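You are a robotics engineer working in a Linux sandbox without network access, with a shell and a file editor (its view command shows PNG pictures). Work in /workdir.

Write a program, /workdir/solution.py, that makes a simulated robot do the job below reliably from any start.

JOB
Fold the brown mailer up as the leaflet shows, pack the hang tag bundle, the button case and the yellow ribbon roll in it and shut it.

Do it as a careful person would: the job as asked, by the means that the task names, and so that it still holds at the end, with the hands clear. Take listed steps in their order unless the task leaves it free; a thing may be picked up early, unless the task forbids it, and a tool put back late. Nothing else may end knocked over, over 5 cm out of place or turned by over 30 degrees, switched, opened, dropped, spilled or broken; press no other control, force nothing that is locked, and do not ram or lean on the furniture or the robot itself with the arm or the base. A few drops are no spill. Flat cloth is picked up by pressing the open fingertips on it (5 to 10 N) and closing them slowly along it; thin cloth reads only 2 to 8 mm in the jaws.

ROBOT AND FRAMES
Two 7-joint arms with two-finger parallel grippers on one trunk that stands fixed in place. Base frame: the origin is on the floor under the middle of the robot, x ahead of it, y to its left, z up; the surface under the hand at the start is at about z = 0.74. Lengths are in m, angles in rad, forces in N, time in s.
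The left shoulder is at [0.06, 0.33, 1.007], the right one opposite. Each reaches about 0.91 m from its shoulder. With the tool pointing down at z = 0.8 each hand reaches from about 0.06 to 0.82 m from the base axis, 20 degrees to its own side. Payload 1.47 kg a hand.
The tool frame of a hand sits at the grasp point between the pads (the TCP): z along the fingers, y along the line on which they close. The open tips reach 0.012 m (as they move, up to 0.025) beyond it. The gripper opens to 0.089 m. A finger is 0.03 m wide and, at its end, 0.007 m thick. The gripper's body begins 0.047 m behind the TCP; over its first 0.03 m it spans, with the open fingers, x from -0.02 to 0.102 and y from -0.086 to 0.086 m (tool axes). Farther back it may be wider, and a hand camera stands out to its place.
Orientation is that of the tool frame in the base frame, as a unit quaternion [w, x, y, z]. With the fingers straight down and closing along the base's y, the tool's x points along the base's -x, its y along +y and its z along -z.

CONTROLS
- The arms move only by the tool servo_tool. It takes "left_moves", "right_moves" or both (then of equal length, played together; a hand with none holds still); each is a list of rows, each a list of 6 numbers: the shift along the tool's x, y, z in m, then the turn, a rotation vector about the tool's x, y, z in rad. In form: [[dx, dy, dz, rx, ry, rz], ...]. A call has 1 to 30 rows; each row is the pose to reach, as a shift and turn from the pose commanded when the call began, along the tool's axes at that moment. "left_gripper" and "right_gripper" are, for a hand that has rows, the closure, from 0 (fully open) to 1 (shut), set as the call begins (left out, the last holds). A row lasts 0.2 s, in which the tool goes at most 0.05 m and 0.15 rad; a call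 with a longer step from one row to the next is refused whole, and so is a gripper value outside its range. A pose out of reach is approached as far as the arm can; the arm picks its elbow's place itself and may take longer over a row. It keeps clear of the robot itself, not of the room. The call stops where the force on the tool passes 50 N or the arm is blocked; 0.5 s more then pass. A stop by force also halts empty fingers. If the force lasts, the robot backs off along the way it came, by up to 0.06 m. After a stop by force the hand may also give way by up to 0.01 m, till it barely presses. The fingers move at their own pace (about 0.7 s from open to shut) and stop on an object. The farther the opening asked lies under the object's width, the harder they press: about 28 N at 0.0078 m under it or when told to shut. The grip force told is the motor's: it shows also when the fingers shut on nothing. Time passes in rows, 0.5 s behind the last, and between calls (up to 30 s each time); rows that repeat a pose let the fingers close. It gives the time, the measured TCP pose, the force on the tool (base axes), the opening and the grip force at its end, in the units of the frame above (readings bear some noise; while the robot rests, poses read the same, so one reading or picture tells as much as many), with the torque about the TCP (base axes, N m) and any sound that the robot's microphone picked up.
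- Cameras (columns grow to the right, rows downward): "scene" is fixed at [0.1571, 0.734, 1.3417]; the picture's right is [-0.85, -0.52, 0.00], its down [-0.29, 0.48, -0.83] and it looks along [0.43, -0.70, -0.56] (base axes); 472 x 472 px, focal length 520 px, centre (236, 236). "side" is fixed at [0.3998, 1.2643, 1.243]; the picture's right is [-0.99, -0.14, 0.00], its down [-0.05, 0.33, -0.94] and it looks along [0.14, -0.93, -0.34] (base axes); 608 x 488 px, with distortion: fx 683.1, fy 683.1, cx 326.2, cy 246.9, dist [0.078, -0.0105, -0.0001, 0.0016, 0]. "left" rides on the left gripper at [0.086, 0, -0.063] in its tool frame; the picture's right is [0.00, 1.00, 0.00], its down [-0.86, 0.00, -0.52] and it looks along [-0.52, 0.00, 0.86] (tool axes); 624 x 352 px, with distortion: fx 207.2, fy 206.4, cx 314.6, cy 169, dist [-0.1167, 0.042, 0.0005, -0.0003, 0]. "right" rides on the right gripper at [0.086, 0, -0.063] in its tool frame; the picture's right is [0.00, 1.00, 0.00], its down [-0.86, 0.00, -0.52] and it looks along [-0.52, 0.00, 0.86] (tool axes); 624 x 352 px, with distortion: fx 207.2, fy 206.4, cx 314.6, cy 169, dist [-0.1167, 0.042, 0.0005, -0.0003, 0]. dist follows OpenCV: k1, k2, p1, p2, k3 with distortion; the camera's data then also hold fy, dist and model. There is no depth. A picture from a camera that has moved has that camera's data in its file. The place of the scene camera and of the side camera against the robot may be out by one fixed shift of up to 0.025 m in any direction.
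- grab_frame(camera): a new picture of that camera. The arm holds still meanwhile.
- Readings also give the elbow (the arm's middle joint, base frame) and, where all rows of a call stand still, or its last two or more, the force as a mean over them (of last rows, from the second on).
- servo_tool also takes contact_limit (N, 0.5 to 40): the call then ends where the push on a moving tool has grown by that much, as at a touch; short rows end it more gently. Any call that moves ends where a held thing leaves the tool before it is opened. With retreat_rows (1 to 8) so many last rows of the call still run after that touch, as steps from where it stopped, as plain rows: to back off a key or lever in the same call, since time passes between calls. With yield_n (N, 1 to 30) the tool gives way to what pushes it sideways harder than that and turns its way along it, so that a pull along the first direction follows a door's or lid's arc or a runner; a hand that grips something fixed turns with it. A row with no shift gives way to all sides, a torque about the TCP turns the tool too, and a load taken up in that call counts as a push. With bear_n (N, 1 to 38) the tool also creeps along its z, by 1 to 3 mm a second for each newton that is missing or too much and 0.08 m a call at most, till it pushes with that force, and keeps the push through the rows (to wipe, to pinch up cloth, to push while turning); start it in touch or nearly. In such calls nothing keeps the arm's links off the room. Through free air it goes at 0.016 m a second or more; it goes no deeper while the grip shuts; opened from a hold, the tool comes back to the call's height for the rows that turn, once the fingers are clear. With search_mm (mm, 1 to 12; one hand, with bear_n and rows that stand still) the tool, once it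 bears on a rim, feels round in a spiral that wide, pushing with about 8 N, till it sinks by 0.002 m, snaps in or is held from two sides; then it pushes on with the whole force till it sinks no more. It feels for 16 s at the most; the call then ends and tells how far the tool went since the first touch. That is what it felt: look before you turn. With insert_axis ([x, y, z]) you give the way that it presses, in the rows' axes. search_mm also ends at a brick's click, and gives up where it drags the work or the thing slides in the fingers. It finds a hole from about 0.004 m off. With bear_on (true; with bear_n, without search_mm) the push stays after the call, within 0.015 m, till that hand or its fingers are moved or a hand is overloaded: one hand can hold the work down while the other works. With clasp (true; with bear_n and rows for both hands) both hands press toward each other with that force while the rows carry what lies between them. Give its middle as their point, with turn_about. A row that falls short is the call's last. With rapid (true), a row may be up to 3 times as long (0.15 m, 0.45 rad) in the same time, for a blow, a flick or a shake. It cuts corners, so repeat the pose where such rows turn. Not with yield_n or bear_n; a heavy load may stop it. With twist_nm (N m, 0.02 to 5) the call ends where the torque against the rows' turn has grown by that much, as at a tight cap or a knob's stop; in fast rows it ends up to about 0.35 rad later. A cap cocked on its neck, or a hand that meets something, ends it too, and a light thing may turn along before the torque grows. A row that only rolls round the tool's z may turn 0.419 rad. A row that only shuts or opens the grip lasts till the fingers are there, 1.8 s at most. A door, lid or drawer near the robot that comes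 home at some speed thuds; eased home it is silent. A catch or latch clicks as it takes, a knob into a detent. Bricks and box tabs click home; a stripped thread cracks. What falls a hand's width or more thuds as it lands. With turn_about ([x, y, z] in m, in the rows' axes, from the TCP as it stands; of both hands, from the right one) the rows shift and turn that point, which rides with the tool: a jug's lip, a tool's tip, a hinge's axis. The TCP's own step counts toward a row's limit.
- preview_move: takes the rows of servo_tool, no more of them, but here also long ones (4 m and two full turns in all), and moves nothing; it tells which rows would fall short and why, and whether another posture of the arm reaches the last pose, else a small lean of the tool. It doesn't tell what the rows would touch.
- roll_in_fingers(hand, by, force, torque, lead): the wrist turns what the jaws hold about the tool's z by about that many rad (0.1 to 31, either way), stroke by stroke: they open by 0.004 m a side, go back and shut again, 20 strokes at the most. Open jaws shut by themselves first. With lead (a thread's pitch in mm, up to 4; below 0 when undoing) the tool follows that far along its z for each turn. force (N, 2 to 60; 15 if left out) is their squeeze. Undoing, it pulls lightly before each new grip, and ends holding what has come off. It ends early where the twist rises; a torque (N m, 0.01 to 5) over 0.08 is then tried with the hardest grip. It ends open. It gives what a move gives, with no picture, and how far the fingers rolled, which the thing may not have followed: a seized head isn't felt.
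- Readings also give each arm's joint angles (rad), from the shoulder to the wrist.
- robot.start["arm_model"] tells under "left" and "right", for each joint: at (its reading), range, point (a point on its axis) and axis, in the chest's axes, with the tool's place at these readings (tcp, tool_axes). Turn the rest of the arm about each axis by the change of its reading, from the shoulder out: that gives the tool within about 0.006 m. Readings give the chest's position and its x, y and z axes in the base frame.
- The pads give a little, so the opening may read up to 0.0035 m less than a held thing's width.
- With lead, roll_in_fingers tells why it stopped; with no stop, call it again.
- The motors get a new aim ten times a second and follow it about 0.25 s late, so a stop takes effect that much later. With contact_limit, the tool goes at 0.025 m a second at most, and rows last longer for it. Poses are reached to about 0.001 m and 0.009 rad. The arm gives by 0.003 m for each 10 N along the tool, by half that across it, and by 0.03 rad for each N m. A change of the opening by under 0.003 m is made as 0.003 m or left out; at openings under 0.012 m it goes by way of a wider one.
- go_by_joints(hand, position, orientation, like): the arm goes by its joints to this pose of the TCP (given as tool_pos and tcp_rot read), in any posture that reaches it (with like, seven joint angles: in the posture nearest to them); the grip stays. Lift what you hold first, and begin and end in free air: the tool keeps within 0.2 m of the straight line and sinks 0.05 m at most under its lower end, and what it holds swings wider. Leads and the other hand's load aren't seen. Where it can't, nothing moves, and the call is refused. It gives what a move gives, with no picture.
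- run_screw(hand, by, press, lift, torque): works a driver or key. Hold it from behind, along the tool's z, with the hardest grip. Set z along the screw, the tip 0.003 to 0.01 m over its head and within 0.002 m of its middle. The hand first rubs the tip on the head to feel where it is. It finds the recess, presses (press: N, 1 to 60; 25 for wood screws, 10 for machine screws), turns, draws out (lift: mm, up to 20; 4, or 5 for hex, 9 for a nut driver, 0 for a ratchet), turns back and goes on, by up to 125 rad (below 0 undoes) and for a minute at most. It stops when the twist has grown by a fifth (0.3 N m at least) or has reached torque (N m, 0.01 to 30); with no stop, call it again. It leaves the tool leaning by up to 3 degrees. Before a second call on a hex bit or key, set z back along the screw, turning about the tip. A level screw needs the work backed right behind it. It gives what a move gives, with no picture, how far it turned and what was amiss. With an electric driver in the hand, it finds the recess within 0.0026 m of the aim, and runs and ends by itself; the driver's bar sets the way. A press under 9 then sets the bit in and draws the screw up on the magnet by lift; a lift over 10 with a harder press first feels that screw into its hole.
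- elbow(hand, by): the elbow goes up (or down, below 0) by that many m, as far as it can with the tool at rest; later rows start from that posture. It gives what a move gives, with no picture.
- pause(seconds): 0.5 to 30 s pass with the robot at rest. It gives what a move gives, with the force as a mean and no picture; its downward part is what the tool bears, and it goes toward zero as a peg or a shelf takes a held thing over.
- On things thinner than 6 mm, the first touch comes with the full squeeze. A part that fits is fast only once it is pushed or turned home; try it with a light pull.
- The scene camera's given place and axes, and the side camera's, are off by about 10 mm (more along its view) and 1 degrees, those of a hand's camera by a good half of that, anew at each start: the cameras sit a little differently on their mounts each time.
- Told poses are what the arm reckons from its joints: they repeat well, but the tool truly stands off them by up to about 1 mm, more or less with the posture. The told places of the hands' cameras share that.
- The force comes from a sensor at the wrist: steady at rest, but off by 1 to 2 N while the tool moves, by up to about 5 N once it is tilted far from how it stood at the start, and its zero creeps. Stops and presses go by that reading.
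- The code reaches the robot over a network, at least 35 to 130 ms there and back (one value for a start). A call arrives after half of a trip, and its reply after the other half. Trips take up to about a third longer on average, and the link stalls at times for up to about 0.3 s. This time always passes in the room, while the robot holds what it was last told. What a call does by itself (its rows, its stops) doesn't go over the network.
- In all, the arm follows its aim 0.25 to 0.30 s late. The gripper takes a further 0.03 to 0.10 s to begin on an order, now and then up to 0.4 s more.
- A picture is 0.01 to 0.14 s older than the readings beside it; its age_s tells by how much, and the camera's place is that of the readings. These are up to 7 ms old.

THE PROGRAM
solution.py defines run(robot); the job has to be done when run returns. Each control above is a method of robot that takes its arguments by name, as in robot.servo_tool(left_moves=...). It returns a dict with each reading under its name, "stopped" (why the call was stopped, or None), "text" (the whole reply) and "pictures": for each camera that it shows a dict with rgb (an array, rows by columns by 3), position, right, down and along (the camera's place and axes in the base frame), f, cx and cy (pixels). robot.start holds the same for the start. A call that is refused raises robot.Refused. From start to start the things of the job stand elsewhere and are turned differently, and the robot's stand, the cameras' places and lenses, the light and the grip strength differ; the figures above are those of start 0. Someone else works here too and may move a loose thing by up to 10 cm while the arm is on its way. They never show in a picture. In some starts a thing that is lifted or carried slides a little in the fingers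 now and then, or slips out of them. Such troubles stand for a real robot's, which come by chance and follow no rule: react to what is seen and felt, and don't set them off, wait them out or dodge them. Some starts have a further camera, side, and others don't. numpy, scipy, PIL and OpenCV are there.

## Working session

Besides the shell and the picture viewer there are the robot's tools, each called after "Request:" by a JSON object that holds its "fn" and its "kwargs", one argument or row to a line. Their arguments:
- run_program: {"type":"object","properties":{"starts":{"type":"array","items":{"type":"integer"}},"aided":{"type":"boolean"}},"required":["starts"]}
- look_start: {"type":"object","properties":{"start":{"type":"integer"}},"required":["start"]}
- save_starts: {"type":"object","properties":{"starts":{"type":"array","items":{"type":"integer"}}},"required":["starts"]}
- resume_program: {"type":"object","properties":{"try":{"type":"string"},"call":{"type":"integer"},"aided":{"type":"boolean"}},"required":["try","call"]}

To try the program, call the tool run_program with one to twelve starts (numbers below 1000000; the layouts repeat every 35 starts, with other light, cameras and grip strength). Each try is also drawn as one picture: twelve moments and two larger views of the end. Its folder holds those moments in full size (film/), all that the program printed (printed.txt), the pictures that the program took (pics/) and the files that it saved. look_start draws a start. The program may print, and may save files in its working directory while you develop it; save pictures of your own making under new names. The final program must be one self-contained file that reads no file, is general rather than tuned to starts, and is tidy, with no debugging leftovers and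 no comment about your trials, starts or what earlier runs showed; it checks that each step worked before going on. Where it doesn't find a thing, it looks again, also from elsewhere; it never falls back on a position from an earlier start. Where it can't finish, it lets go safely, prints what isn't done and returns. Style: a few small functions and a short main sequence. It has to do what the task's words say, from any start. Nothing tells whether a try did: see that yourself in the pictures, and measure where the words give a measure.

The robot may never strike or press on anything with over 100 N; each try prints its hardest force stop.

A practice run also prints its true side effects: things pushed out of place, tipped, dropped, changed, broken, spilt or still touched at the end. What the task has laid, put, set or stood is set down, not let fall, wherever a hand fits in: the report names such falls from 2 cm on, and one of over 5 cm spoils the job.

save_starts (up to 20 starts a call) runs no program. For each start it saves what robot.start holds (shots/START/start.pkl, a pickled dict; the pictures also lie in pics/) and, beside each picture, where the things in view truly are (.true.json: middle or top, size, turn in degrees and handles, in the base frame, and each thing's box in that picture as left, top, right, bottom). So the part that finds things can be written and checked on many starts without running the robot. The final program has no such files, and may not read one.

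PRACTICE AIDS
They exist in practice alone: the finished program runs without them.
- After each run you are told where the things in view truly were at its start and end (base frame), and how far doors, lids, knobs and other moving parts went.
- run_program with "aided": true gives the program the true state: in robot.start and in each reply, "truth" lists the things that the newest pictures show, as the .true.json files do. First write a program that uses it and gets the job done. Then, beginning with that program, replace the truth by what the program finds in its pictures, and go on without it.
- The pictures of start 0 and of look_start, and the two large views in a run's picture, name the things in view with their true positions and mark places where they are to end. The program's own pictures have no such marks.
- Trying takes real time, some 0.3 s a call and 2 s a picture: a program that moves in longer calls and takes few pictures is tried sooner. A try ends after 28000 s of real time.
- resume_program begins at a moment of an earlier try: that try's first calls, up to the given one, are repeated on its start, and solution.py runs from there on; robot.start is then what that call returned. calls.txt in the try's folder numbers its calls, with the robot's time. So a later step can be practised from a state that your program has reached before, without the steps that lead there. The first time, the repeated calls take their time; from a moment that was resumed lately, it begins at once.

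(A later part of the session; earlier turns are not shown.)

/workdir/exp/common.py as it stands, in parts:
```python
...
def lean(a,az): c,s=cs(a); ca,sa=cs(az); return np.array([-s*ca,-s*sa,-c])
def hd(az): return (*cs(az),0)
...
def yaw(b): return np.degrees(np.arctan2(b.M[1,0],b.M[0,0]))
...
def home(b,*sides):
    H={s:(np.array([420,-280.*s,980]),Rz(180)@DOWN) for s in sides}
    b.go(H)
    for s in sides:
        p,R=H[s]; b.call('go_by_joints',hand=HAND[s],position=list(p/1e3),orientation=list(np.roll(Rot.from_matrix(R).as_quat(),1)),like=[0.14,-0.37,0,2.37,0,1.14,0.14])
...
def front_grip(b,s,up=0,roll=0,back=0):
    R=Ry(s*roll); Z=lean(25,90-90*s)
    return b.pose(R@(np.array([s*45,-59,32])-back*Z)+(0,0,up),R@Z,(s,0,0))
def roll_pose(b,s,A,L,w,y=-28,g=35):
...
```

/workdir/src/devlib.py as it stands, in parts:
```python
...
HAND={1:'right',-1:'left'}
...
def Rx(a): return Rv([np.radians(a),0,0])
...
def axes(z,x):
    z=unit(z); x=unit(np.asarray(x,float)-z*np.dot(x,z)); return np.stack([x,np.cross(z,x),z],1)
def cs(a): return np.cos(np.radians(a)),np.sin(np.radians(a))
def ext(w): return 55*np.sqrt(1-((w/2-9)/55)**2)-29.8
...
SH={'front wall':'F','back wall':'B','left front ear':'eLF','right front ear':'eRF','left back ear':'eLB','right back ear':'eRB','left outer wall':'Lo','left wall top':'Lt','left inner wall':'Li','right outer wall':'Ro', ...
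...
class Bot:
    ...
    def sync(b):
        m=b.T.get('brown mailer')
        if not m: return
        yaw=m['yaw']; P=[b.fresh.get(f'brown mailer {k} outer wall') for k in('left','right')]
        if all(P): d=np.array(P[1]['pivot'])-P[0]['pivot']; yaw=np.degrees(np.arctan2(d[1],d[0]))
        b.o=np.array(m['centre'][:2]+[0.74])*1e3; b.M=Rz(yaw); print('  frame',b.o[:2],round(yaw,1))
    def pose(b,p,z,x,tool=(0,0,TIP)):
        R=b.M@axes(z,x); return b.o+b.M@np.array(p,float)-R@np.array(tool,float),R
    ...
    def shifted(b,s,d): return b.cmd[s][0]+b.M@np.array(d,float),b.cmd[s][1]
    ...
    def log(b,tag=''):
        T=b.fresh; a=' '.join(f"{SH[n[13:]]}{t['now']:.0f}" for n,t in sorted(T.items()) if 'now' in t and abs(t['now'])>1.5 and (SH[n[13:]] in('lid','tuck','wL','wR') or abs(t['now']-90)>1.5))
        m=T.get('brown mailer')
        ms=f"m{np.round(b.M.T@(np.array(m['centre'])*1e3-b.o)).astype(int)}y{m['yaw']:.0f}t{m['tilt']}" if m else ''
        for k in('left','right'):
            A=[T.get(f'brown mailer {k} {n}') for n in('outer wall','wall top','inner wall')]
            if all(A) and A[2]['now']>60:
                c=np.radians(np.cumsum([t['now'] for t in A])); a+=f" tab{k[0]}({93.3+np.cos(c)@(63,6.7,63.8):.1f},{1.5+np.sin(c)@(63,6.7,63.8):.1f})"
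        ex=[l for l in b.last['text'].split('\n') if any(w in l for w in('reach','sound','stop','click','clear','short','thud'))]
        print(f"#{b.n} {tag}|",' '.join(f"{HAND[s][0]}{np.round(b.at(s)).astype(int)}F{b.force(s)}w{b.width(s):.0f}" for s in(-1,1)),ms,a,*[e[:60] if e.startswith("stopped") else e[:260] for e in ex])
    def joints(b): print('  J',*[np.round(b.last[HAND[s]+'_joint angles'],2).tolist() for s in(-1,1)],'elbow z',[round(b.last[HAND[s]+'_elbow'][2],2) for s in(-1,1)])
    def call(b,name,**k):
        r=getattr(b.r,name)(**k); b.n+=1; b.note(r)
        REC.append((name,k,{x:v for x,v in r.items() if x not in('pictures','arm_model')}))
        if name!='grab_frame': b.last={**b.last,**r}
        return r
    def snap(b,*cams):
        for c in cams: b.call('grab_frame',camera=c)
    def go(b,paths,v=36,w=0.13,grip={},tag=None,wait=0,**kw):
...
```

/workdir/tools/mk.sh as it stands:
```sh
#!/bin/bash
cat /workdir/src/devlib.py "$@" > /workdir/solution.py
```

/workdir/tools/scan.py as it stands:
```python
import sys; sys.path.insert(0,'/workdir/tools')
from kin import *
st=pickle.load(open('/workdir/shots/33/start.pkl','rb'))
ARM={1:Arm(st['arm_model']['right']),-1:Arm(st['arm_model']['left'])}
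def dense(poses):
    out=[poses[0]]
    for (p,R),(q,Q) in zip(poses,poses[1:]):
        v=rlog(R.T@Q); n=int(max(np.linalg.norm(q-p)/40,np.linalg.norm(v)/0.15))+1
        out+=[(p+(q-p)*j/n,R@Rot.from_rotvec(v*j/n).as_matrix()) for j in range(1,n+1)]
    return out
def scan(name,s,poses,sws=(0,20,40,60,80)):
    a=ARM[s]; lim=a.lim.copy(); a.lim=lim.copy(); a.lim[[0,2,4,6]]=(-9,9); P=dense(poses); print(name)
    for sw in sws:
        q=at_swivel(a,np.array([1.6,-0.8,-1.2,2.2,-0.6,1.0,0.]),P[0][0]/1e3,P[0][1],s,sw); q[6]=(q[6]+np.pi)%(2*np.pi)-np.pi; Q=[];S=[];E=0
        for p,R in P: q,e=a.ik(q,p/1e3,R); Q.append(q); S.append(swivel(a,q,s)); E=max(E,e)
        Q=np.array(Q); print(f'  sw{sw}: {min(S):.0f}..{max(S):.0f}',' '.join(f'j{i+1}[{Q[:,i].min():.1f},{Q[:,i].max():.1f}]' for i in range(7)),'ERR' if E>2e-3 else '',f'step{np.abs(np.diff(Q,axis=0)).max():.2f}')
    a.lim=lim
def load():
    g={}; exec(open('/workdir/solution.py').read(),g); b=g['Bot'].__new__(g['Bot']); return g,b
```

Request:
{"fn": "resume_program", "kwargs": {
  "try": "039_start33",
  "call": 228,
  "aided": true
}}

```text
start 33: the program ran to its end; ended at 506 s after 20 calls; force stops 0; side effects: trims box left dust is still touched; picture: runs/040_start33/film.png
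truly, at the start (base frame, m): brown mailer middle [0.428, -0.004, 0.741], turned -92.0 degrees; hang tag bundle middle [0.49, -0.325, 0.748], turned -37.0 degrees; brown mailer inside top [0.432, -0.005, 0.743], turned -92.0 degrees; button case middle [0.498, 0.416, 0.748], turned 152.0 degrees; yellow ribbon roll middle [0.59, -0.217, 0.748], turned -40.0 degrees; brown mailer left wall top middle [0.434, 0.155, 0.741], turned to 0.0 degrees (shut 90.0, open 0.0); brown mailer left outer wall middle [0.433, 0.12, 0.741], turned to -0.0 degrees (shut 90.0, open 0.0); brown mailer left inner wall middle [0.435, 0.19, 0.741], turned to 0.0 degrees (shut 90.0, open 0.0); brown mailer left back ear middle [0.521, 0.108, 0.741], turned to 0.0 degrees (shut 90.0, open 0.0); brown mailer left front ear middle [0.343, 0.115, 0.741], turned to -0.0 degrees (shut 90.0, open 0.0); brown mailer right inner wall middle [0.42, -0.198, 0.741], turned to 0.0 degrees (shut 90.0, open 0.0); brown mailer right wall top middle [0.421, -0.164, 0.741], turned to 0.0 degrees (shut 90.0, open 0.0); brown mailer back wall middle [0.518, -0.008, 0.741], turned to -0.0 degrees (shut 90.0, open 0.0); brown mailer right outer wall middle [0.423, -0.129, 0.741], turned to -0.0 degrees (shut 90.0, open 0.0); brown mailer front wall middle [0.337, -0.001, 0.741], turned to 0.0 degrees (shut 90.0, open 0.0); brown mailer left lid wing middle [0.612, 0.094, 0.741], turned to 0.0 degrees (shut 90.0, open 0.0)
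truly, at the end (base frame, m): brown mailer middle [0.477, 0.026, 0.747], turned -109.0 degrees; hang tag bundle middle [0.49, -0.28, 0.748], turned -37.0 degrees; brown mailer inside top [0.481, 0.024, 0.749], turned -109.0 degrees; button case middle [0.498, 0.416, 0.748], turned 152.0 degrees; yellow ribbon roll middle [0.594, -0.217, 0.748], turned -43.0 degrees; brown mailer left lid wing middle [0.564, 0.107, 0.862], turned to 19.0 degrees (shut 90.0, open 0.0); brown mailer left wall top middle [0.511, 0.11, 0.81], turned to 82.8 degrees (shut 90.0, open 0.0); brown mailer tuck flap middle [0.533, 0.009, 0.947], turned to 10.0 degrees (shut 90.0, open 0.0); brown mailer left back ear middle [0.539, 0.1, 0.774], turned to 89.5 degrees (shut 90.0, open 0.0); brown mailer left outer wall middle [0.51, 0.114, 0.778], turned to 89.6 degrees (shut 90.0, open 0.0); brown mailer left inner wall middle [0.507, 0.107, 0.78], turned to 96.5 degrees (shut 90.0, open 0.0); brown mailer lid middle [0.538, 0.006, 0.862], turned to 5.4 degrees (shut 90.0, open 0.0); brown mailer right lid wing middle [0.505, -0.094, 0.864], turned to 0.1 degrees (shut 90.0, open 0.0); brown mailer left front ear middle [0.477, 0.121, 0.78], turned to 89.5 degrees (shut 90.0, open 0.0); brown mailer back wall middle [0.536, 0.006, 0.774], turned to 90.0 degrees (shut 90.0, open 0.0); brown mailer front wall middle [0.424, 0.044, 0.784], turned to 89.5 degrees (shut 90.0, open 0.0)
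truly, parts that move: brown mailer left wall top turns from 90 (shut) to 0 (open) degrees: 0 at the start, 0 to 82.8 on the way, 82.8 at the end; brown mailer left outer wall turns from 90 (shut) to 0 (open) degrees: -0 at the start, -0 to 90.4 on the way, 89.6 at the end; brown mailer left inner wall turns from 90 (shut) to 0 (open) degrees: 0 at the start, 0 to 110.3 on the way, 96.5 at the end; brown mailer left back ear turns from 90 (shut) to 0 (open) degrees: 0 at the start, 0 to 90 on the way, 89.5 at the end; brown mailer left front ear turns from 90 (shut) to 0 (open) degrees: -0 at the start, -0 to 89.5 on the way, 89.5 at the end; brown mailer right inner wall turns from 90 (shut) to 0 (open) degrees: 0 at the start, 0 to 109.1 on the way, 94.5 at the end; brown mailer right wall top turns from 90 (shut) to 0 (open) degrees: 0 at the start, 0 to 85.1 on the way, 84.8 at the end; brown mailer back wall turns from 90 (shut) to 0 (open) degrees: -0 at the start, -0 to 90 on the way, 90 at the end
  frame [505.   2.] -90.0
  frame [505.   2.] -89.7
#5 | l[-278  -83  216]F[-0.1 -0.2 -0.5]w0 r[282 -86 215]F[-0.2 -0.1 -0.4]w0 m[0 0 1]y-90t0 Li96 Lt83 Ri94 Rt85 tabl(85.9,1.6) tabr(85.8,1.4)
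  J [0.17, 0.26, -0.21, 2.0, 1.03, 1.2, -2.16] [0.32, 0.52, 0.17, 1.19, 0.13, 1.4, 0.44] elbow z [1.28, 1.24]
#8 grip| l[-103   60  128]F[-0.1 -0.1 -0.3]w3 r[ 19 100 220]F[-0.2  0.5 -0.2]w0 m[ 1 -4  7]y-89t5 Li96 Lt83 lid6 tabl(85.9,1.6)
#10 60| l[-103   59  128]F[-0.2 -1.2 -0.2]w3 r[ 17  38 203]F[ 0.3  1.3 -0.1]w0 m[-28 -29   5]y-111t4 Li96 wL21 Lt83 lid5 Rt85 tuck4 tabl(85.9,1.6)
#11 120| l[-102   59  128]F[-1.2 -3.7 -0.4]w3 r[ 15  14 170]F[ 0.2  7.3 13.4]w0 m[-45 -35   2]y-124t0 Li96 wL34 Lt83 lid2 Rt85 tuck16 tabl(85.9,1.6)
#12 140| l[-104   62  128]F[ 0.3  4.9 -0.5]w3 r[ 14  17 161]F[ 5.1 -7.  22.4]w0 m[-52 -37   6]y-125t5 Li96 wL36 Lt83 lid5 Rt85 tuck24 tabl(85.9,1.6)
#13 160| l[-109   63  125]F[-5.3  0.5 -0.7]w3 r[ 15  31 155]F[0.4 2.6 9.7]w0 m[-53 -43  20]y-119t18 Li96 wL30 Lt83 lid18 Rt85 tuck27 tabl(85.9,1.6)
#14 176| l[-107   62  128]F[-3.6  5.  -0.4]w3 r[ 18  39 139]F[ 5.8 -5.9 10.7]w0 m[-58 -39   9]y-125t8 Li96 wL37 Lt83 lid8 Rt85 tuck21 tabl(85.9,1.6)
#17 dwell| l[-107   62  127]F[-4.4  4.5 -0.4]w3 r[ 18  39 138]F[ 5.5 -5.1 10.3]w0 m[-58 -39  10]y-125t8 Li96 wL36 Lt83 lid8 Rt85 tuck21 tabl(85.9,1.6)
  J [0.23, 0.35, -0.14, 2.02, 1.13, 1.05, -2.2] [0.4, 0.18, 0.18, 2.17, -0.02, 0.38, 0.61] elbow z [1.26, 1.29]
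#18 80| l[-103   59  128]F[-0.3 -0.3 -0.3]w3 r[ 18  32 191]F[ 0.4  0.1 -0.7]w0 m[-32 -33   7]y-114t5 Li96 wL24 Lt83 lid5 Rt85 tuck10 tabl(85.9,1.6)
#19 out| l[-103   59  128]F[-0.2  0.  -0.5]w3 r[ 78  32 221]F[ 0.1  0.1 -0.4]w0 m[-24 -28   7]y-109t5 Li96 wL19 Lt83 lid5 tuck10 tabl(85.9,1.6)
```

```bash
cd /workdir && cat >> exp/common.py <<'E'
def item_pose(p,az,z,w):
    R=axes(lean(10,az),hd(az)); return np.array([p[0],p[1],740+z+2.6])-R@(0,0,ext(w)),R
def pack(b,name,w,level):
    t=b.T[name]; c=np.array(t['centre'])*1e3; s=1 if c[1]<b.o[1] else -1
    az=s*((s*t['yaw']-20)%180+20) if 'ribbon' not in name else s*150
    b.go({s:item_pose(c,az,120,w)},grip={s:w+28}); b.joints()
    b.go({s:item_pose(c,az,2.5,w)},v=20); b.go({},grip={s:w-7},wait=3,tag='grip')
    b.go({s:item_pose(c,az,110,w)},wait=3,tag='lift'); print(b.last[HAND[s]+'_grasp_force'])
    g=b.o+b.M@(0,2,0); ga=yaw(b)-90
    b.go({s:[item_pose(g+b.M@(s*60,-40,0),ga,110,w),item_pose(g+b.M@(0,-8,0),ga,75,w),item_pose(g,ga,level+10,w)]},v=25,tag='over'); b.joints()
    b.go({s:item_pose(g,ga,level+2,w)},v=5,tag='set'); b.go({},grip={s:w+12},wait=3)
    b.go({s:[item_pose(g+b.M@(0,-8,0),ga,75,w),item_pose(g+b.M@(s*60,-40,0),ga,120,w),item_pose(g+b.M@(s*220,-60,0),s*120,140,w)]},tag='away')
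    print(name,np.round(b.M.T@(np.array(b.T[name]['centre'])*1e3-b.o),1),b.T[name]['tilt'])
E
cat > exp/s3.py <<'E'
def main(b):
    b.go({1:b.shifted(1,(80,-30,80))}); home(b,1,-1); b.snap('right','left'); b.sync(); b.log()
    pack(b,'button case',52,3); pack(b,'hang tag bundle',47,19); pack(b,'yellow ribbon roll',54,35)
    home(b,1,-1); b.snap('side','right')
E
tools/mk.sh exp/common.py exp/s3.py
```

```text
(no output)
```

Request:
{"fn": "resume_program", "kwargs": {
  "try": "039_start33",
  "call": 228,
  "aided": true
}}

```text
start 33: the program ran to its end; ended at 531 s after 31 calls; force stops 1, the hardest at 54 N; side effects: trims box right dust is still touched; trims ribbon is still touched; picture: runs/041_start33/film.png
truly, at the start (base frame, m): brown mailer middle [0.428, -0.004, 0.741], turned -92.0 degrees; hang tag bundle middle [0.49, -0.325, 0.748], turned -37.0 degrees; brown mailer inside top [0.432, -0.005, 0.743], turned -92.0 degrees; button case middle [0.498, 0.416, 0.748], turned 152.0 degrees; yellow ribbon roll middle [0.59, -0.217, 0.748], turned -40.0 degrees; brown mailer left wall top middle [0.434, 0.155, 0.741], turned to 0.0 degrees (shut 90.0, open 0.0); brown mailer left outer wall middle [0.433, 0.12, 0.741], turned to -0.0 degrees (shut 90.0, open 0.0); brown mailer left inner wall middle [0.435, 0.19, 0.741], turned to 0.0 degrees (shut 90.0, open 0.0); brown mailer left back ear middle [0.521, 0.108, 0.741], turned to 0.0 degrees (shut 90.0, open 0.0); brown mailer left front ear middle [0.343, 0.115, 0.741], turned to -0.0 degrees (shut 90.0, open 0.0); brown mailer right inner wall middle [0.42, -0.198, 0.741], turned to 0.0 degrees (shut 90.0, open 0.0); brown mailer right wall top middle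 [0.421, -0.164, 0.741], turned to 0.0 degrees (shut 90.0, open 0.0); brown mailer back wall middle [0.518, -0.008, 0.741], turned to -0.0 degrees (shut 90.0, open 0.0); brown mailer right outer wall middle [0.423, -0.129, 0.741], turned to -0.0 degrees (shut 90.0, open 0.0); brown mailer front wall middle [0.337, -0.001, 0.741], turned to 0.0 degrees (shut 90.0, open 0.0); brown mailer left lid wing middle [0.612, 0.094, 0.741], turned to 0.0 degrees (shut 90.0, open 0.0)
truly, at the end (base frame, m): brown mailer middle [0.49, 0.168, 0.755], turned -108.0 degrees; hang tag bundle middle [0.507, 0.156, 0.777], turned -13.0 degrees; brown mailer inside top [0.494, 0.167, 0.756], turned -108.0 degrees; button case middle [0.503, 0.157, 0.761], turned -13.0 degrees; yellow ribbon roll middle [0.525, 0.009, 0.828], turned -14.0 degrees; brown mailer right lid wing middle [0.503, 0.053, 0.856], turned to 14.2 degrees (shut 90.0, open 0.0); brown mailer right wall top middle [0.476, 0.078, 0.816], turned to 95.0 degrees (shut 90.0, open 0.0); brown mailer right back ear middle [0.499, 0.07, 0.777], turned to 89.5 degrees (shut 90.0, open 0.0); brown mailer tuck flap middle [0.517, 0.159, 0.939], turned to -1.4 degrees (shut 90.0, open 0.0); brown mailer right outer wall middle [0.468, 0.077, 0.786], turned to 89.6 degrees (shut 90.0, open 0.0); brown mailer right inner wall middle [0.47, 0.083, 0.786], turned to 85.4 degrees (shut 90.0, open 0.0); brown mailer front wall middle [0.442, 0.184, 0.799], turned to 89.5 degrees (shut 90.0, open 0.0); brown mailer lid middle [0.542, 0.151, 0.857], turned to 31.1 degrees (shut 90.0, open 0.0); brown mailer left wall top middle [0.533, 0.249, 0.817], turned to 83.0 degrees (shut 90.0, open 0.0); brown mailer right front ear middle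 [0.438, 0.09, 0.792], turned to 89.5 degrees (shut 90.0, open 0.0); brown mailer left front ear middle [0.495, 0.262, 0.792], turned to 89.5 degrees (shut 90.0, open 0.0)
truly, parts that move: brown mailer left wall top turns from 90 (shut) to 0 (open) degrees: 0 at the start, 0 to 83 on the way, 83 at the end; brown mailer left outer wall turns from 90 (shut) to 0 (open) degrees: -0 at the start, -0 to 89.6 on the way, 89.6 at the end; brown mailer left inner wall turns from 90 (shut) to 0 (open) degrees: 0 at the start, 0 to 96.5 on the way, 96.5 at the end; brown mailer left back ear turns from 90 (shut) to 0 (open) degrees: 0 at the start, 0 to 89.5 on the way, 89.5 at the end; brown mailer left front ear turns from 90 (shut) to 0 (open) degrees: -0 at the start, -0 to 89.5 on the way, 89.5 at the end; brown mailer right inner wall turns from 90 (shut) to 0 (open) degrees: 0 at the start, 0 to 94.5 on the way, 85.4 at the end; brown mailer right wall top turns from 90 (shut) to 0 (open) degrees: 0 at the start, 0 to 95 on the way, 95 at the end; brown mailer back wall turns from 90 (shut) to 0 (open) degrees: -0 at the start, -0 to 89.3 on the way, 89.3 at the end
t83 Ri94 Rt85 tabl(85.9,1.6) tabr(85.8,1.4)
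  J [0.45, 0.48, 0.21, 2.03, -0.4, 0.53, -2.16] [0.13, -0.37, 0.0, 2.37, 0.0, 1.13, 0.14] elbow z [1.24, 1.3]
#13 set| l[0 2 6]F[-0.5 -0.6  1.9]w52 r[281 -87 215]F[-0.1 -0.2 -0.5]w0 m[0 0 1]y-90t0 Li96 Lt83 Ri94 Rt85 tabl(85.9,1.6) tabr(85.8,1.4)
#15 away| l[-221  -59  140]F[-0.7 -0.4 -0.2]w64 r[282 -87 215]F[-0.3 -0.4 -0.3]w0 m[0 0 1]y-90t0 Li96 Lt83 lid8 Rt85 tabl(85.9,1.6)
button case [ 0.  2. 11.] 0
  J [0.17, -0.18, 0.19, 2.44, -0.19, 0.86, -1.62] [0.38, -0.09, -0.21, 2.43, -0.23, 0.69, -2.16] elbow z [1.3, 1.3]
#18 grip| l[-220  -58  140]F[-0.4 -0.5 -0.6]w64 r[282 -17   3]F[ 0.4 -0.4 -0.6]w47 m[0 0 1]y-90t0 Li96 Lt83 Ri94 Rt85 tabl(85.9,1.6) tabr(85.8,1.4)
#19 lift| l[-220  -58  140]F[-0.4 -0.3 -0.5]w64 r[282 -17 111]F[ 0.4 -0.7 -1.3]w47 m[0 0 1]y-90t0 Li96 Lt83 Ri94 Rt85 tabl(85.9,1.6) tabr(85.8,1.4)
27.4
#20 over| l[-220  -58  140]F[-0.5 -0.4 -0.4]w64 r[-1  2 30]F[ 0.2 -0.4 -1.1]w47 m[0 0 1]y-90t0 Li96 Lt83 lid8 Ri94 Rt85 tabl(85.9,1.6) tabr(85.8,1.4)
  J [0.17, -0.18, 0.19, 2.44, -0.19, 0.86, -1.62] [0.66, 0.44, 0.01, 2.03, -0.21, 0.54, -2.31] elbow z [1.3, 1.25]
#21 set| l[-220  -58  140]F[-0.6 -0.4 -0.4]w64 r[ 0  2 23]F[ 0.3 -0.6 -1. ]w47 m[0 0 1]y-90t0 Li96 Lt83 lid8 Ri94 Rt85 tabl(85.9,1.6) tabr(85.8,1.4)
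#23 away| l[-220  -58  140]F[-0.4 -0.2 -0.3]w64 r[221 -58 141]F[-0.2 -0.7 -0.6]w59 m[0 0 1]y-90t0 Li96 Lt83 Ri94 Rt85 tabl(85.9,1.6) tabr(85.8,1.4)
hang tag bundle [ 0.  2. 27.] 0
  J [0.17, -0.18, 0.19, 2.44, -0.19, 0.86, -1.62] [0.34, 0.26, -0.09, 2.01, -0.14, 0.76, -2.27] elbow z [1.3, 1.28]
#26 grip| l[-220  -58  140]F[-0.8 -0.4 -0.3]w64 r[220  88   3]F[-0.  -0.9 -0.8]w52 m[0 0 1]y-90t0 Li96 Lt83 Ri94 Rt85 tabl(85.9,1.6) tabr(85.8,1.4)
#27 lift| l[-220  -58  140]F[-0.8 -0.4 -0.2]w64 r[220  89 110]F[ 0.2 -0.7 -1. ]w52 m[0 0 1]y-90t0 Li96 Lt83 Ri94 Rt85 tabl(85.9,1.6) tabr(85.8,1.4)
22.1
#28 over| l[-220  -59  141]F[-0.7  0.  -0.3]w64 r[-3 18 79]F[12.4  0.8 41.5]w52 m[-163  -13   19]y-110t17 Lt83 lid37 wR14 tabr(87.0,0.6)
  J [0.17, -0.18, 0.19, 2.43, -0.19, 0.86, -1.62] [0.58, 0.35, 0.06, 2.04, -0.19, 0.54, -2.33] elbow z [1.3, 1.26]
#29 set| l[-221  -58  141]F[-0.7  0.  -0.4]w64 r[-7 20 82]F[ 0.4 -2.   5.1]w52 m[-166  -14   15]y-108t13 Lt83 lid31 Ri85 wR14 Rt95 tabr(87.1,0.2) stops so far: 1, the hardest at 54 N stopped in row 2 (right hand): the force on the tool passed 
  J [0.17, -0.18, 0.19, 2.44, -0.19, 0.86, -1.62] [0.56, 0.35, 0.09, 2.04, -0.17, 0.53, -2.35] elbow z [1.3, 1.26]
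ABORT set
```

```bash
cd /workdir && tail -6 runs/041_start33/calls.txt; cat >> exp/common.py <<'E'
def lidframe(phi): return np.array([0,59,64.5]),Rx(phi)
def tuck_grip(b,s,t,phi=0,back=0,r=40):
    H,L=lidframe(phi); T=L@Rx(t)
    return b.pose(H+L@(s*(55+back),0,114.4)+T@(0,0,r),(-s,0,0),T@(0,0,1))
def wing_grip(b,s,th,phi=0,back=0,inc=40):
    H,L=lidframe(phi); e=np.array([s*cs(th)[0],-cs(th)[1],0]); c,si=cs(inc); Z=-e*c-np.array([0,0,si])
    return b.pose(H+L@(np.array([s*82,0,66])+22*e-back*Z),L@Z,L@(0,0,1))
def fold_tuck(b,top=125):
    b.go({1:tuck_grip(b,1,0,7,90)},grip={1:50}); b.go({1:tuck_grip(b,1,0,7)},v=20); b.go({},grip={1:0},wait=4,tag='grip'); b.joints()
    for T in((0,20,40,60),(80,100),(110,top)): b.go({1:[tuck_grip(b,1,t) for t in T]},v=10,tag=str(T[-1]))
    b.go({},grip={1:0},wait=28,tag='dwell'); b.snap('side')
    b.go({1:[tuck_grip(b,1,t) for t in np.linspace(top,72,4)]},v=10); b.go({},grip={1:24},wait=3,tag='let')
    b.go({1:tuck_grip(b,1,72,0,110)},tag='out')
def fold_wings(b):
    W=lambda *a: {s:wing_grip(b,s,*a) for s in HAND}
    b.go(W(0,3,80),grip={1:50,-1:50}); b.go(W(0,3),v=20); b.go(W(0,0),grip={1:8,-1:8},wait=4,tag='straddle'); b.joints()
    for T in((15,30,45),(60,75,90,98)): b.go({s:[wing_grip(b,s,t) for t in T] for s in HAND},v=10,tag=str(T[-1]))
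    b.joints(); b.snap('side')
    b.go({s:[wing_grip(b,s,96,p) for p in(10,20,30)] for s in HAND},v=8,tag='tilt'); b.joints(); b.snap('side')
    b.go({},grip={1:20,-1:20},wait=3,tag='let'); b.go(W(92,30,70),v=20,tag='out')
E
cat > exp/s3.py <<'E'
def main(b):
    s=1;w=54;level=35; g=b.o+b.M@(0,2,0); ga=yaw(b)-90
    b.go({s:item_pose(g+b.M@(220,-60,0),150,120,w)})
    b.go({s:[item_pose(g+b.M@(s*60,-40,0),ga,110,w),item_pose(g+b.M@(0,-8,0),ga,75,w),item_pose(g,ga,level+10,w)]},v=25,tag='over')
    b.go({s:item_pose(g,ga,level+2,w)},v=5,tag='set'); b.go({},grip={s:w+12},wait=3)
    b.go({s:[item_pose(g+b.M@(0,-8,0),ga,75,w),item_pose(g+b.M@(s*60,-40,0),ga,120,w),item_pose(g+b.M@(s*220,-60,0),s*120,140,w)]},tag='away')
    home(b,1,-1); b.snap('right'); b.sync()
    fold_tuck(b); b.sync(); fold_wings(b); b.go({},grip={1:20},wait=20,tag='wait'); b.snap('side')
E
tools/mk.sh exp/common.py exp/s3.py; python3 - <<'E'
import sys; sys.path.insert(0,'/workdir/tools')
from scan import *
g,b=load()
for x in(450,505,560):
    b.o=np.array([x,0,740.]); b.M=g['Rz'](-90)
    scan(f'tuck{x}',1,[g['tuck_grip'](b,1,0,7,90)]+[g['tuck_grip'](b,1,t) for t in range(0,130,10)],(20,60))
    scan('wing',1,[g['wing_grip'](b,1,0,0,80)]+[g['wing_grip'](b,1,t) for t in range(0,100,10)]+[g['wing_grip'](b,1,96,p) for p in (10,20,30)],(20,60))
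E
```

```text
254 523.7 s servo_tool
255 525.6 s servo_tool
256 529.2 s servo_tool
257 530.3 s servo_tool
258 530.4 s grab_frame
259 530.5 s grab_frame
tuck450
  sw20: 20..32 j1[2.1,2.3] j2[-0.7,-0.5] j3[-2.3,-2.2] j4[2.2,2.3] j5[1.2,1.4] j6[1.1,1.4] j7[-4.8,-2.5]  step0.10
  sw60: 60..89 j1[1.7,2.0] j2[-1.6,-1.1] j3[-1.8,-1.7] j4[2.3,2.4] j5[0.0,0.8] j6[0.5,0.9] j7[-3.9,-2.2]  step0.09
wing
  sw20: 18..65 j1[1.8,3.9] j2[-1.1,-0.3] j3[-2.8,-1.4] j4[2.2,2.7] j5[0.7,1.3] j6[-1.7,0.9] j7[-2.1,0.0] ERR step0.35
  sw60: 13..60 j1[1.7,3.9] j2[-1.0,-0.2] j3[-2.8,-1.6] j4[2.3,2.8] j5[-0.3,1.3] j6[-1.7,0.8] j7[-1.3,0.0] ERR step0.21
tuck505
  sw20: 20..30 j1[2.4,2.5] j2[-0.8,-0.6] j3[-2.5,-2.3] j4[2.0,2.1] j5[1.2,1.3] j6[1.1,1.4] j7[-4.7,-2.4]  step0.10
  sw60: 61..90 j1[1.9,2.1] j2[-1.7,-1.1] j3[-1.8,-1.7] j4[2.1,2.2] j5[-0.0,0.7] j6[0.5,0.9] j7[-3.9,-2.2]  step0.08
wing
  sw20: 1..27 j1[2.2,3.6] j2[-0.5,-0.1] j3[-2.9,-1.7] j4[2.0,2.5] j5[0.7,4.5] j6[0.0,1.3] j7[-4.1,-1.9]  step0.38
  sw60: 16..60 j1[1.9,3.7] j2[-1.1,-0.3] j3[-2.7,-1.7] j4[2.1,2.6] j5[-0.3,1.3] j6[-1.7,0.8] j7[-1.3,-0.1] ERR step0.18
tuck560
  sw20: 20..30 j1[2.5,2.7] j2[-0.8,-0.7] j3[-2.6,-2.4] j4[1.8,1.9] j5[1.2,1.3] j6[1.2,1.4] j7[-4.6,-2.4]  step0.09
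  sw60: 60..89 j1[2.0,2.3] j2[-1.7,-1.2] j3[-1.9,-1.8] j4[1.8,2.0] j5[0.0,0.7] j6[0.6,1.0] j7[-3.9,-2.1]  step0.08
wing
  sw20: -19..24 j1[2.5,4.6] j2[-0.6,-0.3] j3[-4.0,-2.0] j4[1.8,2.4] j5[0.6,4.5] j6[0.0,1.0] j7[-4.0,-1.9]  step0.37
  sw60: 14..60 j1[2.1,3.6] j2[-1.1,-0.4] j3[-2.7,-1.8] j4[1.8,2.5] j5[-0.2,1.3] j6[-1.6,0.9] j7[-1.4,-0.2]  step0.18
```

```bash
cd /workdir && python3 - <<'E'
s=open('exp/common.py').read()
s=s.replace("""    return b.pose(H+L@(s*(55+back),0,114.4)+T@(0,0,r),(-s,0,0),T@(0,0,1))""","""    Z=T@lean(70,90-90*s)
    return b.pose(H+L@(s*52,0,114.4)+T@(0,0,r)-back*Z,Z,T@(0,0,-1))""").replace("back=0,r=40)","back=0,r=32)").replace("inc=40","inc=45")
open('exp/common.py','w').write(s)
E
tools/mk.sh exp/common.py exp/s3.py; python3 - <<'E'
import sys; sys.path.insert(0,'/workdir/tools')
from scan import *
g,b=load()
for x in(505,560,620):
    b.o=np.array([x,0,740.]); b.M=g['Rz'](-90)
    scan(f'tuck{x}',1,[g['tuck_grip'](b,1,0,7,90)]+[g['tuck_grip'](b,1,t) for t in range(0,130,10)],(20,60))
    scan('wing',1,[g['wing_grip'](b,1,0,0,80)]+[g['wing_grip'](b,1,t) for t in range(0,100,10)]+[g['wing_grip'](b,1,96,p) for p in (10,22)]+[g['wing_grip'](b,1,92,22,60)],(-20,20,40,60,90))
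E
```

```text
tuck505
  sw20: 20..52 j1[2.0,2.3] j2[-1.0,-0.4] j3[-2.1,-1.8] j4[2.0,2.4] j5[1.0,1.7] j6[0.6,1.1] j7[-1.9,1.0]  step0.15
  sw60: 58..112 j1[1.8,2.1] j2[-2.0,-1.0] j3[-1.9,-1.6] j4[2.1,2.5] j5[-0.6,0.4] j6[-0.1,0.7] j7[-0.6,1.4] ERR step0.18
wing
  sw-20: -67..-7 j1[4.1,5.5] j2[-1.2,-0.1] j3[-4.5,-4.1] j4[2.0,2.4] j5[1.2,3.0] j6[-0.3,1.4] j7[-2.2,-1.5]  step0.19
  sw20: 20..47 j1[2.2,3.3] j2[-1.0,-0.4] j3[-2.2,-1.6] j4[2.0,2.5] j5[0.5,1.3] j6[-1.7,0.9] j7[-1.8,-0.4] ERR step0.25
  sw40: 16..41 j1[2.0,3.5] j2[-0.8,-0.3] j3[-2.4,-1.7] j4[2.0,2.6] j5[0.1,1.4] j6[-1.5,0.8] j7[-1.5,-0.3]  step0.19
  sw60: 7..60 j1[1.9,3.8] j2[-1.0,-0.2] j3[-2.7,-1.6] j4[2.0,2.6] j5[-0.4,1.5] j6[-1.3,0.9] j7[-1.2,-0.2]  step0.29
  sw90: 40..90 j1[1.9,2.6] j2[-1.5,-0.7] j3[-1.7,-1.4] j4[2.0,2.7] j5[-2.2,-0.9] j6[0.4,1.5] j7[-0.9,2.4]  step0.23
tuck560
  sw20: 20..45 j1[2.3,2.6] j2[-1.0,-0.5] j3[-2.3,-2.0] j4[1.8,2.2] j5[1.0,1.6] j6[0.7,1.1] j7[-1.8,1.1]  step0.14
  sw60: 58..111 j1[2.0,2.3] j2[-2.0,-1.0] j3[-1.8,-1.7] j4[1.9,2.3] j5[-0.5,0.3] j6[0.0,0.8] j7[-0.6,1.4] ERR step0.19
wing
  sw-20: -68..-10 j1[3.8,5.3] j2[-1.3,-0.3] j3[-4.5,-3.8] j4[1.7,2.3] j5[1.1,2.7] j6[-0.3,1.4] j7[-2.1,-1.2]  step0.27
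  sw20: 19..45 j1[2.5,3.2] j2[-1.0,-0.4] j3[-2.4,-1.8] j4[1.8,2.4] j5[0.5,1.3] j6[-1.6,1.0] j7[-1.8,-0.6]  step0.23
  sw40: 12..41 j1[2.2,3.6] j2[-0.8,-0.3] j3[-2.7,-1.9] j4[1.8,2.4] j5[0.1,1.5] j6[-1.3,0.9] j7[-1.5,-0.3]  step0.26
  sw60: -13..60 j1[2.1,4.5] j2[-1.1,-0.3] j3[-3.5,-1.7] j4[1.8,2.5] j5[-0.4,1.8] j6[-0.9,0.9] j7[-1.3,-0.0]  step0.45
  sw90: 38..90 j1[2.1,2.6] j2[-1.5,-0.7] j3[-1.8,-1.4] j4[1.8,2.6] j5[-2.3,-0.8] j6[0.4,1.4] j7[-0.9,2.3]  step0.23
tuck620
  sw20: 20..43 j1[2.4,2.8] j2[-1.0,-0.6] j3[-2.5,-2.2] j4[1.5,2.0] j5[0.9,1.6] j6[0.8,1.2] j7[-1.7,1.1]  step0.14
  sw60: 59..111 j1[2.1,2.4] j2[-2.0,-1.1] j3[-1.9,-1.7] j4[1.5,2.1] j5[-0.5,0.2] j6[0.1,0.9] j7[-0.7,1.5] ERR step0.18
wing
  sw-20: -35..-12 j1[3.5,4.6] j2[-0.8,-0.4] j3[-4.1,-3.6] j4[1.4,2.4] j5[1.0,1.8] j6[-0.8,1.4] j7[-2.0,-0.0]  step0.54
  sw20: 16..22 j1[2.7,3.6] j2[-0.8,-0.5] j3[-2.7,-2.4] j4[1.5,2.3] j5[0.5,1.6] j6[-1.2,1.1] j7[-1.8,-0.4]  step0.29
  sw40: -35..41 j1[2.4,4.6] j2[-0.9,-0.4] j3[-4.1,-2.1] j4[1.5,2.4] j5[0.1,1.3] j6[-0.8,1.0] j7[-1.5,-0.0]  step0.39
  sw60: -36..60 j1[2.3,4.7] j2[-1.1,-0.4] j3[-4.1,-1.8] j4[1.5,2.4] j5[-0.3,0.9] j6[-0.7,1.0] j7[-1.3,0.2]  step0.29
  sw90: 34..90 j1[2.2,2.7] j2[-1.5,-0.6] j3[-2.0,-1.5] j4[1.4,2.4] j5[-2.3,-0.8] j6[0.4,1.2] j7[-1.0,2.3]  step0.23
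```

```bash
cd /workdir && python3 - <<'E'
s=open('exp/common.py').read()
s=s.replace("""    b.go(W(0,3,80),grip={1:50,-1:50}); b.go(W(0,3),v=20)""","""    b.go({s:wing_grip(b,s,0,3,130) for s in HAND},grip={1:50,-1:50})
    for s in HAND: b.call('elbow',hand=HAND[s],by=1.03-b.last[HAND[s]+'_elbow'][2])
    b.joints(); b.go(W(0,3),v=20)""").replace("for p in(10,20,30)","for p in(10,22)").replace("W(92,30,70)","W(92,22,70)")
open('exp/common.py','w').write(s)
E
tools/mk.sh exp/common.py exp/s3.py
```

```text
(no output)
```

Request:
{"fn": "resume_program", "kwargs": {
  "try": "041_start33",
  "call": 255,
  "aided": true
}}

```text
start 33: the program ran to its end; ended at 607 s after 34 calls; force stops 0; side effects: none; picture: runs/042_start33/film.png
truly, at the start (base frame, m): brown mailer middle [0.428, -0.004, 0.741], turned -92.0 degrees; hang tag bundle middle [0.49, -0.325, 0.748], turned -37.0 degrees; brown mailer inside top [0.432, -0.005, 0.743], turned -92.0 degrees; button case middle [0.498, 0.416, 0.748], turned 152.0 degrees; yellow ribbon roll middle [0.59, -0.217, 0.748], turned -40.0 degrees; brown mailer left wall top middle [0.434, 0.155, 0.741], turned to 0.0 degrees (shut 90.0, open 0.0); brown mailer left outer wall middle [0.433, 0.12, 0.741], turned to -0.0 degrees (shut 90.0, open 0.0); brown mailer left inner wall middle [0.435, 0.19, 0.741], turned to 0.0 degrees (shut 90.0, open 0.0); brown mailer left back ear middle [0.521, 0.108, 0.741], turned to 0.0 degrees (shut 90.0, open 0.0); brown mailer left front ear middle [0.343, 0.115, 0.741], turned to -0.0 degrees (shut 90.0, open 0.0); brown mailer right inner wall middle [0.42, -0.198, 0.741], turned to 0.0 degrees (shut 90.0, open 0.0); brown mailer right wall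 top middle [0.421, -0.164, 0.741], turned to 0.0 degrees (shut 90.0, open 0.0); brown mailer back wall middle [0.518, -0.008, 0.741], turned to -0.0 degrees (shut 90.0, open 0.0); brown mailer right outer wall middle [0.423, -0.129, 0.741], turned to -0.0 degrees (shut 90.0, open 0.0); brown mailer front wall middle [0.337, -0.001, 0.741], turned to 0.0 degrees (shut 90.0, open 0.0); brown mailer left lid wing middle [0.612, 0.094, 0.741], turned to 0.0 degrees (shut 90.0, open 0.0)
truly, at the end (base frame, m): brown mailer middle [0.607, -0.003, 0.823], turned -87.0 degrees; hang tag bundle middle [0.564, -0.003, 0.765], turned -176.0 degrees; brown mailer inside top [0.604, -0.003, 0.826], turned -87.0 degrees; button case middle [0.584, -0.002, 0.781], turned -177.0 degrees; yellow ribbon roll middle [0.552, -0.002, 0.748], turned -164.0 degrees; brown mailer right inner wall middle [0.582, -0.091, 0.808], turned to 94.6 degrees (shut 90.0, open 0.0); brown mailer left outer wall middle [0.575, 0.089, 0.808], turned to 89.6 degrees (shut 90.0, open 0.0); brown mailer right outer wall middle [0.583, -0.098, 0.808], turned to 89.6 degrees (shut 90.0, open 0.0); brown mailer back wall middle [0.551, -0.005, 0.86], turned to 89.9 degrees (shut 90.0, open 0.0); brown mailer left wall top middle [0.547, 0.085, 0.793], turned to 82.7 degrees (shut 90.0, open 0.0); brown mailer right wall top middle [0.555, -0.096, 0.793], turned to 84.7 degrees (shut 90.0, open 0.0); brown mailer right front ear middle [0.6, -0.093, 0.78], turned to 89.6 degrees (shut 90.0, open 0.0); brown mailer left lid wing middle [0.47, 0.096, 0.813], turned to -0.4 degrees (shut 90.0, open 0.0); brown mailer right lid wing middle [0.48, -0.114, 0.813], turned to 0.1 degrees (shut 90.0, open 0.0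); brown mailer lid middle [0.476, -0.009, 0.814], turned to 6.1 degrees (shut 90.0, open 0.0); brown mailer front wall middle [0.607, -0.003, 0.756], turned to 90.3 degrees (shut 90.0, open 0.0)
truly, parts that move: brown mailer left wall top turns from 90 (shut) to 0 (open) degrees: 0 at the start, 0 to 82.8 on the way, 82.7 at the end; brown mailer left outer wall turns from 90 (shut) to 0 (open) degrees: -0 at the start, -0 to 89.6 on the way, 89.6 at the end; brown mailer left inner wall turns from 90 (shut) to 0 (open) degrees: 0 at the start, 0 to 96.6 on the way, 96.6 at the end; brown mailer left back ear turns from 90 (shut) to 0 (open) degrees: 0 at the start, 0 to 89.5 on the way, 89.5 at the end; brown mailer left front ear turns from 90 (shut) to 0 (open) degrees: -0 at the start, -0 to 90 on the way, 89.5 at the end; brown mailer right inner wall turns from 90 (shut) to 0 (open) degrees: 0 at the start, 0 to 94.6 on the way, 94.6 at the end; brown mailer right wall top turns from 90 (shut) to 0 (open) degrees: 0 at the start, 0 to 84.8 on the way, 84.7 at the end; brown mailer back wall turns from 90 (shut) to 0 (open) degrees: -0 at the start, -0 to 91.2 on the way, 89.9 at the end
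-0.36, 0.0, 2.37, 0.0, 1.14, 0.14] [0.2, 0.26, -0.1, 2.1, 1.43, 1.25, 0.71] elbow z [1.3, 1.28]
#13 60| l[-278  -84  215]F[-0.7 -0.6 -0.4]w64 r[ 52  31 195]F[-0.6  1.1  2. ]w3 m[ 1 96 17]y-90t16 Lt83 lid25 Ri94 Rt85 tuck18 tabr(85.8,1.4)
#14 100| l[-278  -84  215]F[-0.5 -0.3 -0.3]w64 r[ 53  28 173]F[-0.7  1.6  1.3]w3 m[  2 217  87]y-90t73 Lt83 lid9 Ri94 Rt85 tuck17 tabr(85.8,1.4)
#15 125| l[-278  -84  215]F[-0.6 -0.3 -0.4]w64 r[ 53  33 160]F[-1.3  1.7  1.4]w3 m[  2 236 142]y-90t90 Lt83 lid12 Ri94 Rt85 tuck22 tabr(85.8,1.4)
#16 dwell| l[-278  -84  215]F[-0.6 -0.4 -0.4]w64 r[ 52  33 160]F[-1.3  1.7  1.4]w3 m[  2 224 106]y-90t78 Lt83 lid12 Ri94 Rt85 tuck34 tabr(85.8,1.4)
#19 let| l[-278  -84  215]F[-0.6 -0.3 -0.3]w64 r[ 52  29 189]F[-0.6  1.8  0.8]w24 m[  0 187  52]y-90t61 Lt83 lid8 Ri94 Rt85 tuck12 tabr(85.8,1.4)
#20 out| l[-279  -84  215]F[-0.5 -0.2 -0.3]w64 r[155  -8 201]F[-0.5  1.6  1.2]w24 m[  1 149  65]y-87t94 lid9 Ri95 Rt85 tuck12 tabr(86.0,1.4)
  frame [654.   2.] -87.0
  J [0.64, 1.52, -1.94, 1.42, 2.4, 2.32, -1.87] [0.47, 1.56, -2.03, 1.17, 2.63, 2.33, -1.78] elbow z [1.04, 1.03]
#25 straddle| l[-104   59  130]F[-0.2  0.2 -0.5]w8 r[104  59 130]F[-0.7  1.6  0.8]w9 m[  0 -30  82]y-87t116 Li97 Lt83 Ri95 Rt85 tabl(85.9,1.6) tabr(86.0,1.4)
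  J [0.78, 1.62, -1.81, 1.4, 2.45, 2.12, -1.81] [0.67, 1.63, -1.86, 1.2, 2.53, 2.13, -1.8] elbow z [1.0, 1.0]
#26 45| l[-98  44 130]F[-0.5 -0.1 -0.4]w8 r[ 98  43 130]F[ 0.8  0.4 -0.4]w9 m[  0 -30  82]y-87t116 Li97 Lt83 Ri95 Rt85 tabl(85.9,1.6) tabr(86.0,1.4)
#27 98| l[-79  37 131]F[-0.5  0.1 -0.1]w8 r[ 79  37 130]F[ 1.6 -1.4 -1.1]w9 m[  0 -30  82]y-87t116 Li97 Lt83 Ri95 Rt85 tabl(85.9,1.6) tabr(86.0,1.4)
  J [1.41, 0.81, -1.02, 1.96, 0.39, 0.15, 0.57] [1.6, 1.73, -1.69, 1.85, 1.82, 0.95, -0.17] elbow z [1.19, 0.97]
#29 tilt| l[-80  15 124]F[-3.  -0.4  8.8]w8 r[ 79  14 124]F[0.7 0.1 7.9]w9 m[  1 -33  83]y-87t118 Li97 Lt83 Ri95 Rt85 tabl(85.9,1.6) tabr(85.8,1.4)
  J [0.65, 0.44, -0.11, 2.04, -2.06, 0.69, 2.58] [1.8, 1.8, -1.44, 1.98, 2.24, 0.42, -0.4] elbow z [1.25, 0.94]
#31 let| l[-80  15 124]F[-0.6  0.1 -0.3]w20 r[ 79  14 125]F[ 1.4 -1.3  0. ]w19 m[  1 -33  83]y-87t118 Li97 Lt83 Ri95 Rt85 tabl(85.9,1.6) tabr(85.8,1.4)
#32 out| l[-80 -51 145]F[-0.6  0.  -0.9]w20 r[ 80 -51 144]F[ 1.7 -1.6 -1. ]w19 m[  3 -47  83]y-87t118 Li97 Lt83 Ri95 Rt85 tabl(85.9,1.6) tabr(85.8,1.4)
#33 wait| l[-79 -51 144]F[-0.4  0.2 -0.6]w20 r[ 80 -50 144]F[ 1.4 -1.5 -1. ]w19 m[  3 -47  83]y-87t118 Li97 Lt83 Ri95 Rt85 tabl(85.9,1.6) tabr(85.8,1.4)
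```

```bash
cd /workdir && sed -n '/^255 /,/^268 /p' runs/042_start33/calls.txt; python3 - <<'E'
s=open('exp/common.py').read()
s=s.replace("np.array([s*45,-59,32])","np.array([s*52,-59,34])")
s=s.replace("""    b.go({1:tuck_grip(b,1,0,7,90)},grip={1:50}); b.go({1:tuck_grip(b,1,0,7)},v=20); b.go({},grip={1:0},wait=4,tag='grip'); b.joints()""","""    b.go({1:tuck_grip(b,1,0,7,90),-1:front_grip(b,-1,back=80)},grip={1:50,-1:26}); b.go({1:tuck_grip(b,1,0,7),-1:front_grip(b,-1)},v=20); b.go({},grip={1:0,-1:0},wait=4,tag='grip')""")
s=s.replace("""b.go({},grip={1:24},wait=3,tag='let')
    b.go({1:tuck_grip(b,1,72,0,110)},tag='out')""","""b.go({},grip={1:24,-1:24},wait=3,tag='let')
    b.go({1:tuck_grip(b,1,72,0,110),-1:front_grip(b,-1,back=90)},tag='out'); b.go({-1:b.shifted(-1,(-100,0,30))})""")
open('exp/common.py','w').write(s)
s=open('src/devlib.py').read()
s=s.replace("if all(A) and A[2]['now']>60:","if all(A) and A[2]['now']>60 and b.tabs:").replace("    n=0\n","    n=0; tabs=True\n").replace("abs(t['now']-90)>1.5))","abs(t['now']-90)>1.5) and (b.tabs or SH[n[13:]][0] not in 'LR'))")
open('src/devlib.py','w').write(s)
E
cat > exp/s3.py <<'E'
def main(b):
    b.tabs=False; b.snap('right'); b.sync()
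    fold_tuck(b,115); b.sync(); fold_wings(b); b.go({},grip={1:20},wait=20,tag='wait'); b.snap('side')
E
tools/mk.sh exp/common.py exp/s3.py
```

```text
255 525.6 s servo_tool
256 527.3 s servo_tool
257 530.5 s servo_tool
258 531.5 s servo_tool
259 533.4 s servo_tool
260 537.0 s servo_tool
261 541.3 s servo_tool
262 542.1 s go_by_joints
263 543.2 s go_by_joints
264 543.2 s grab_frame
265 548.1 s servo_tool
266 549.8 s servo_tool
267 551.8 s servo_tool
268 555.3 s servo_tool
```

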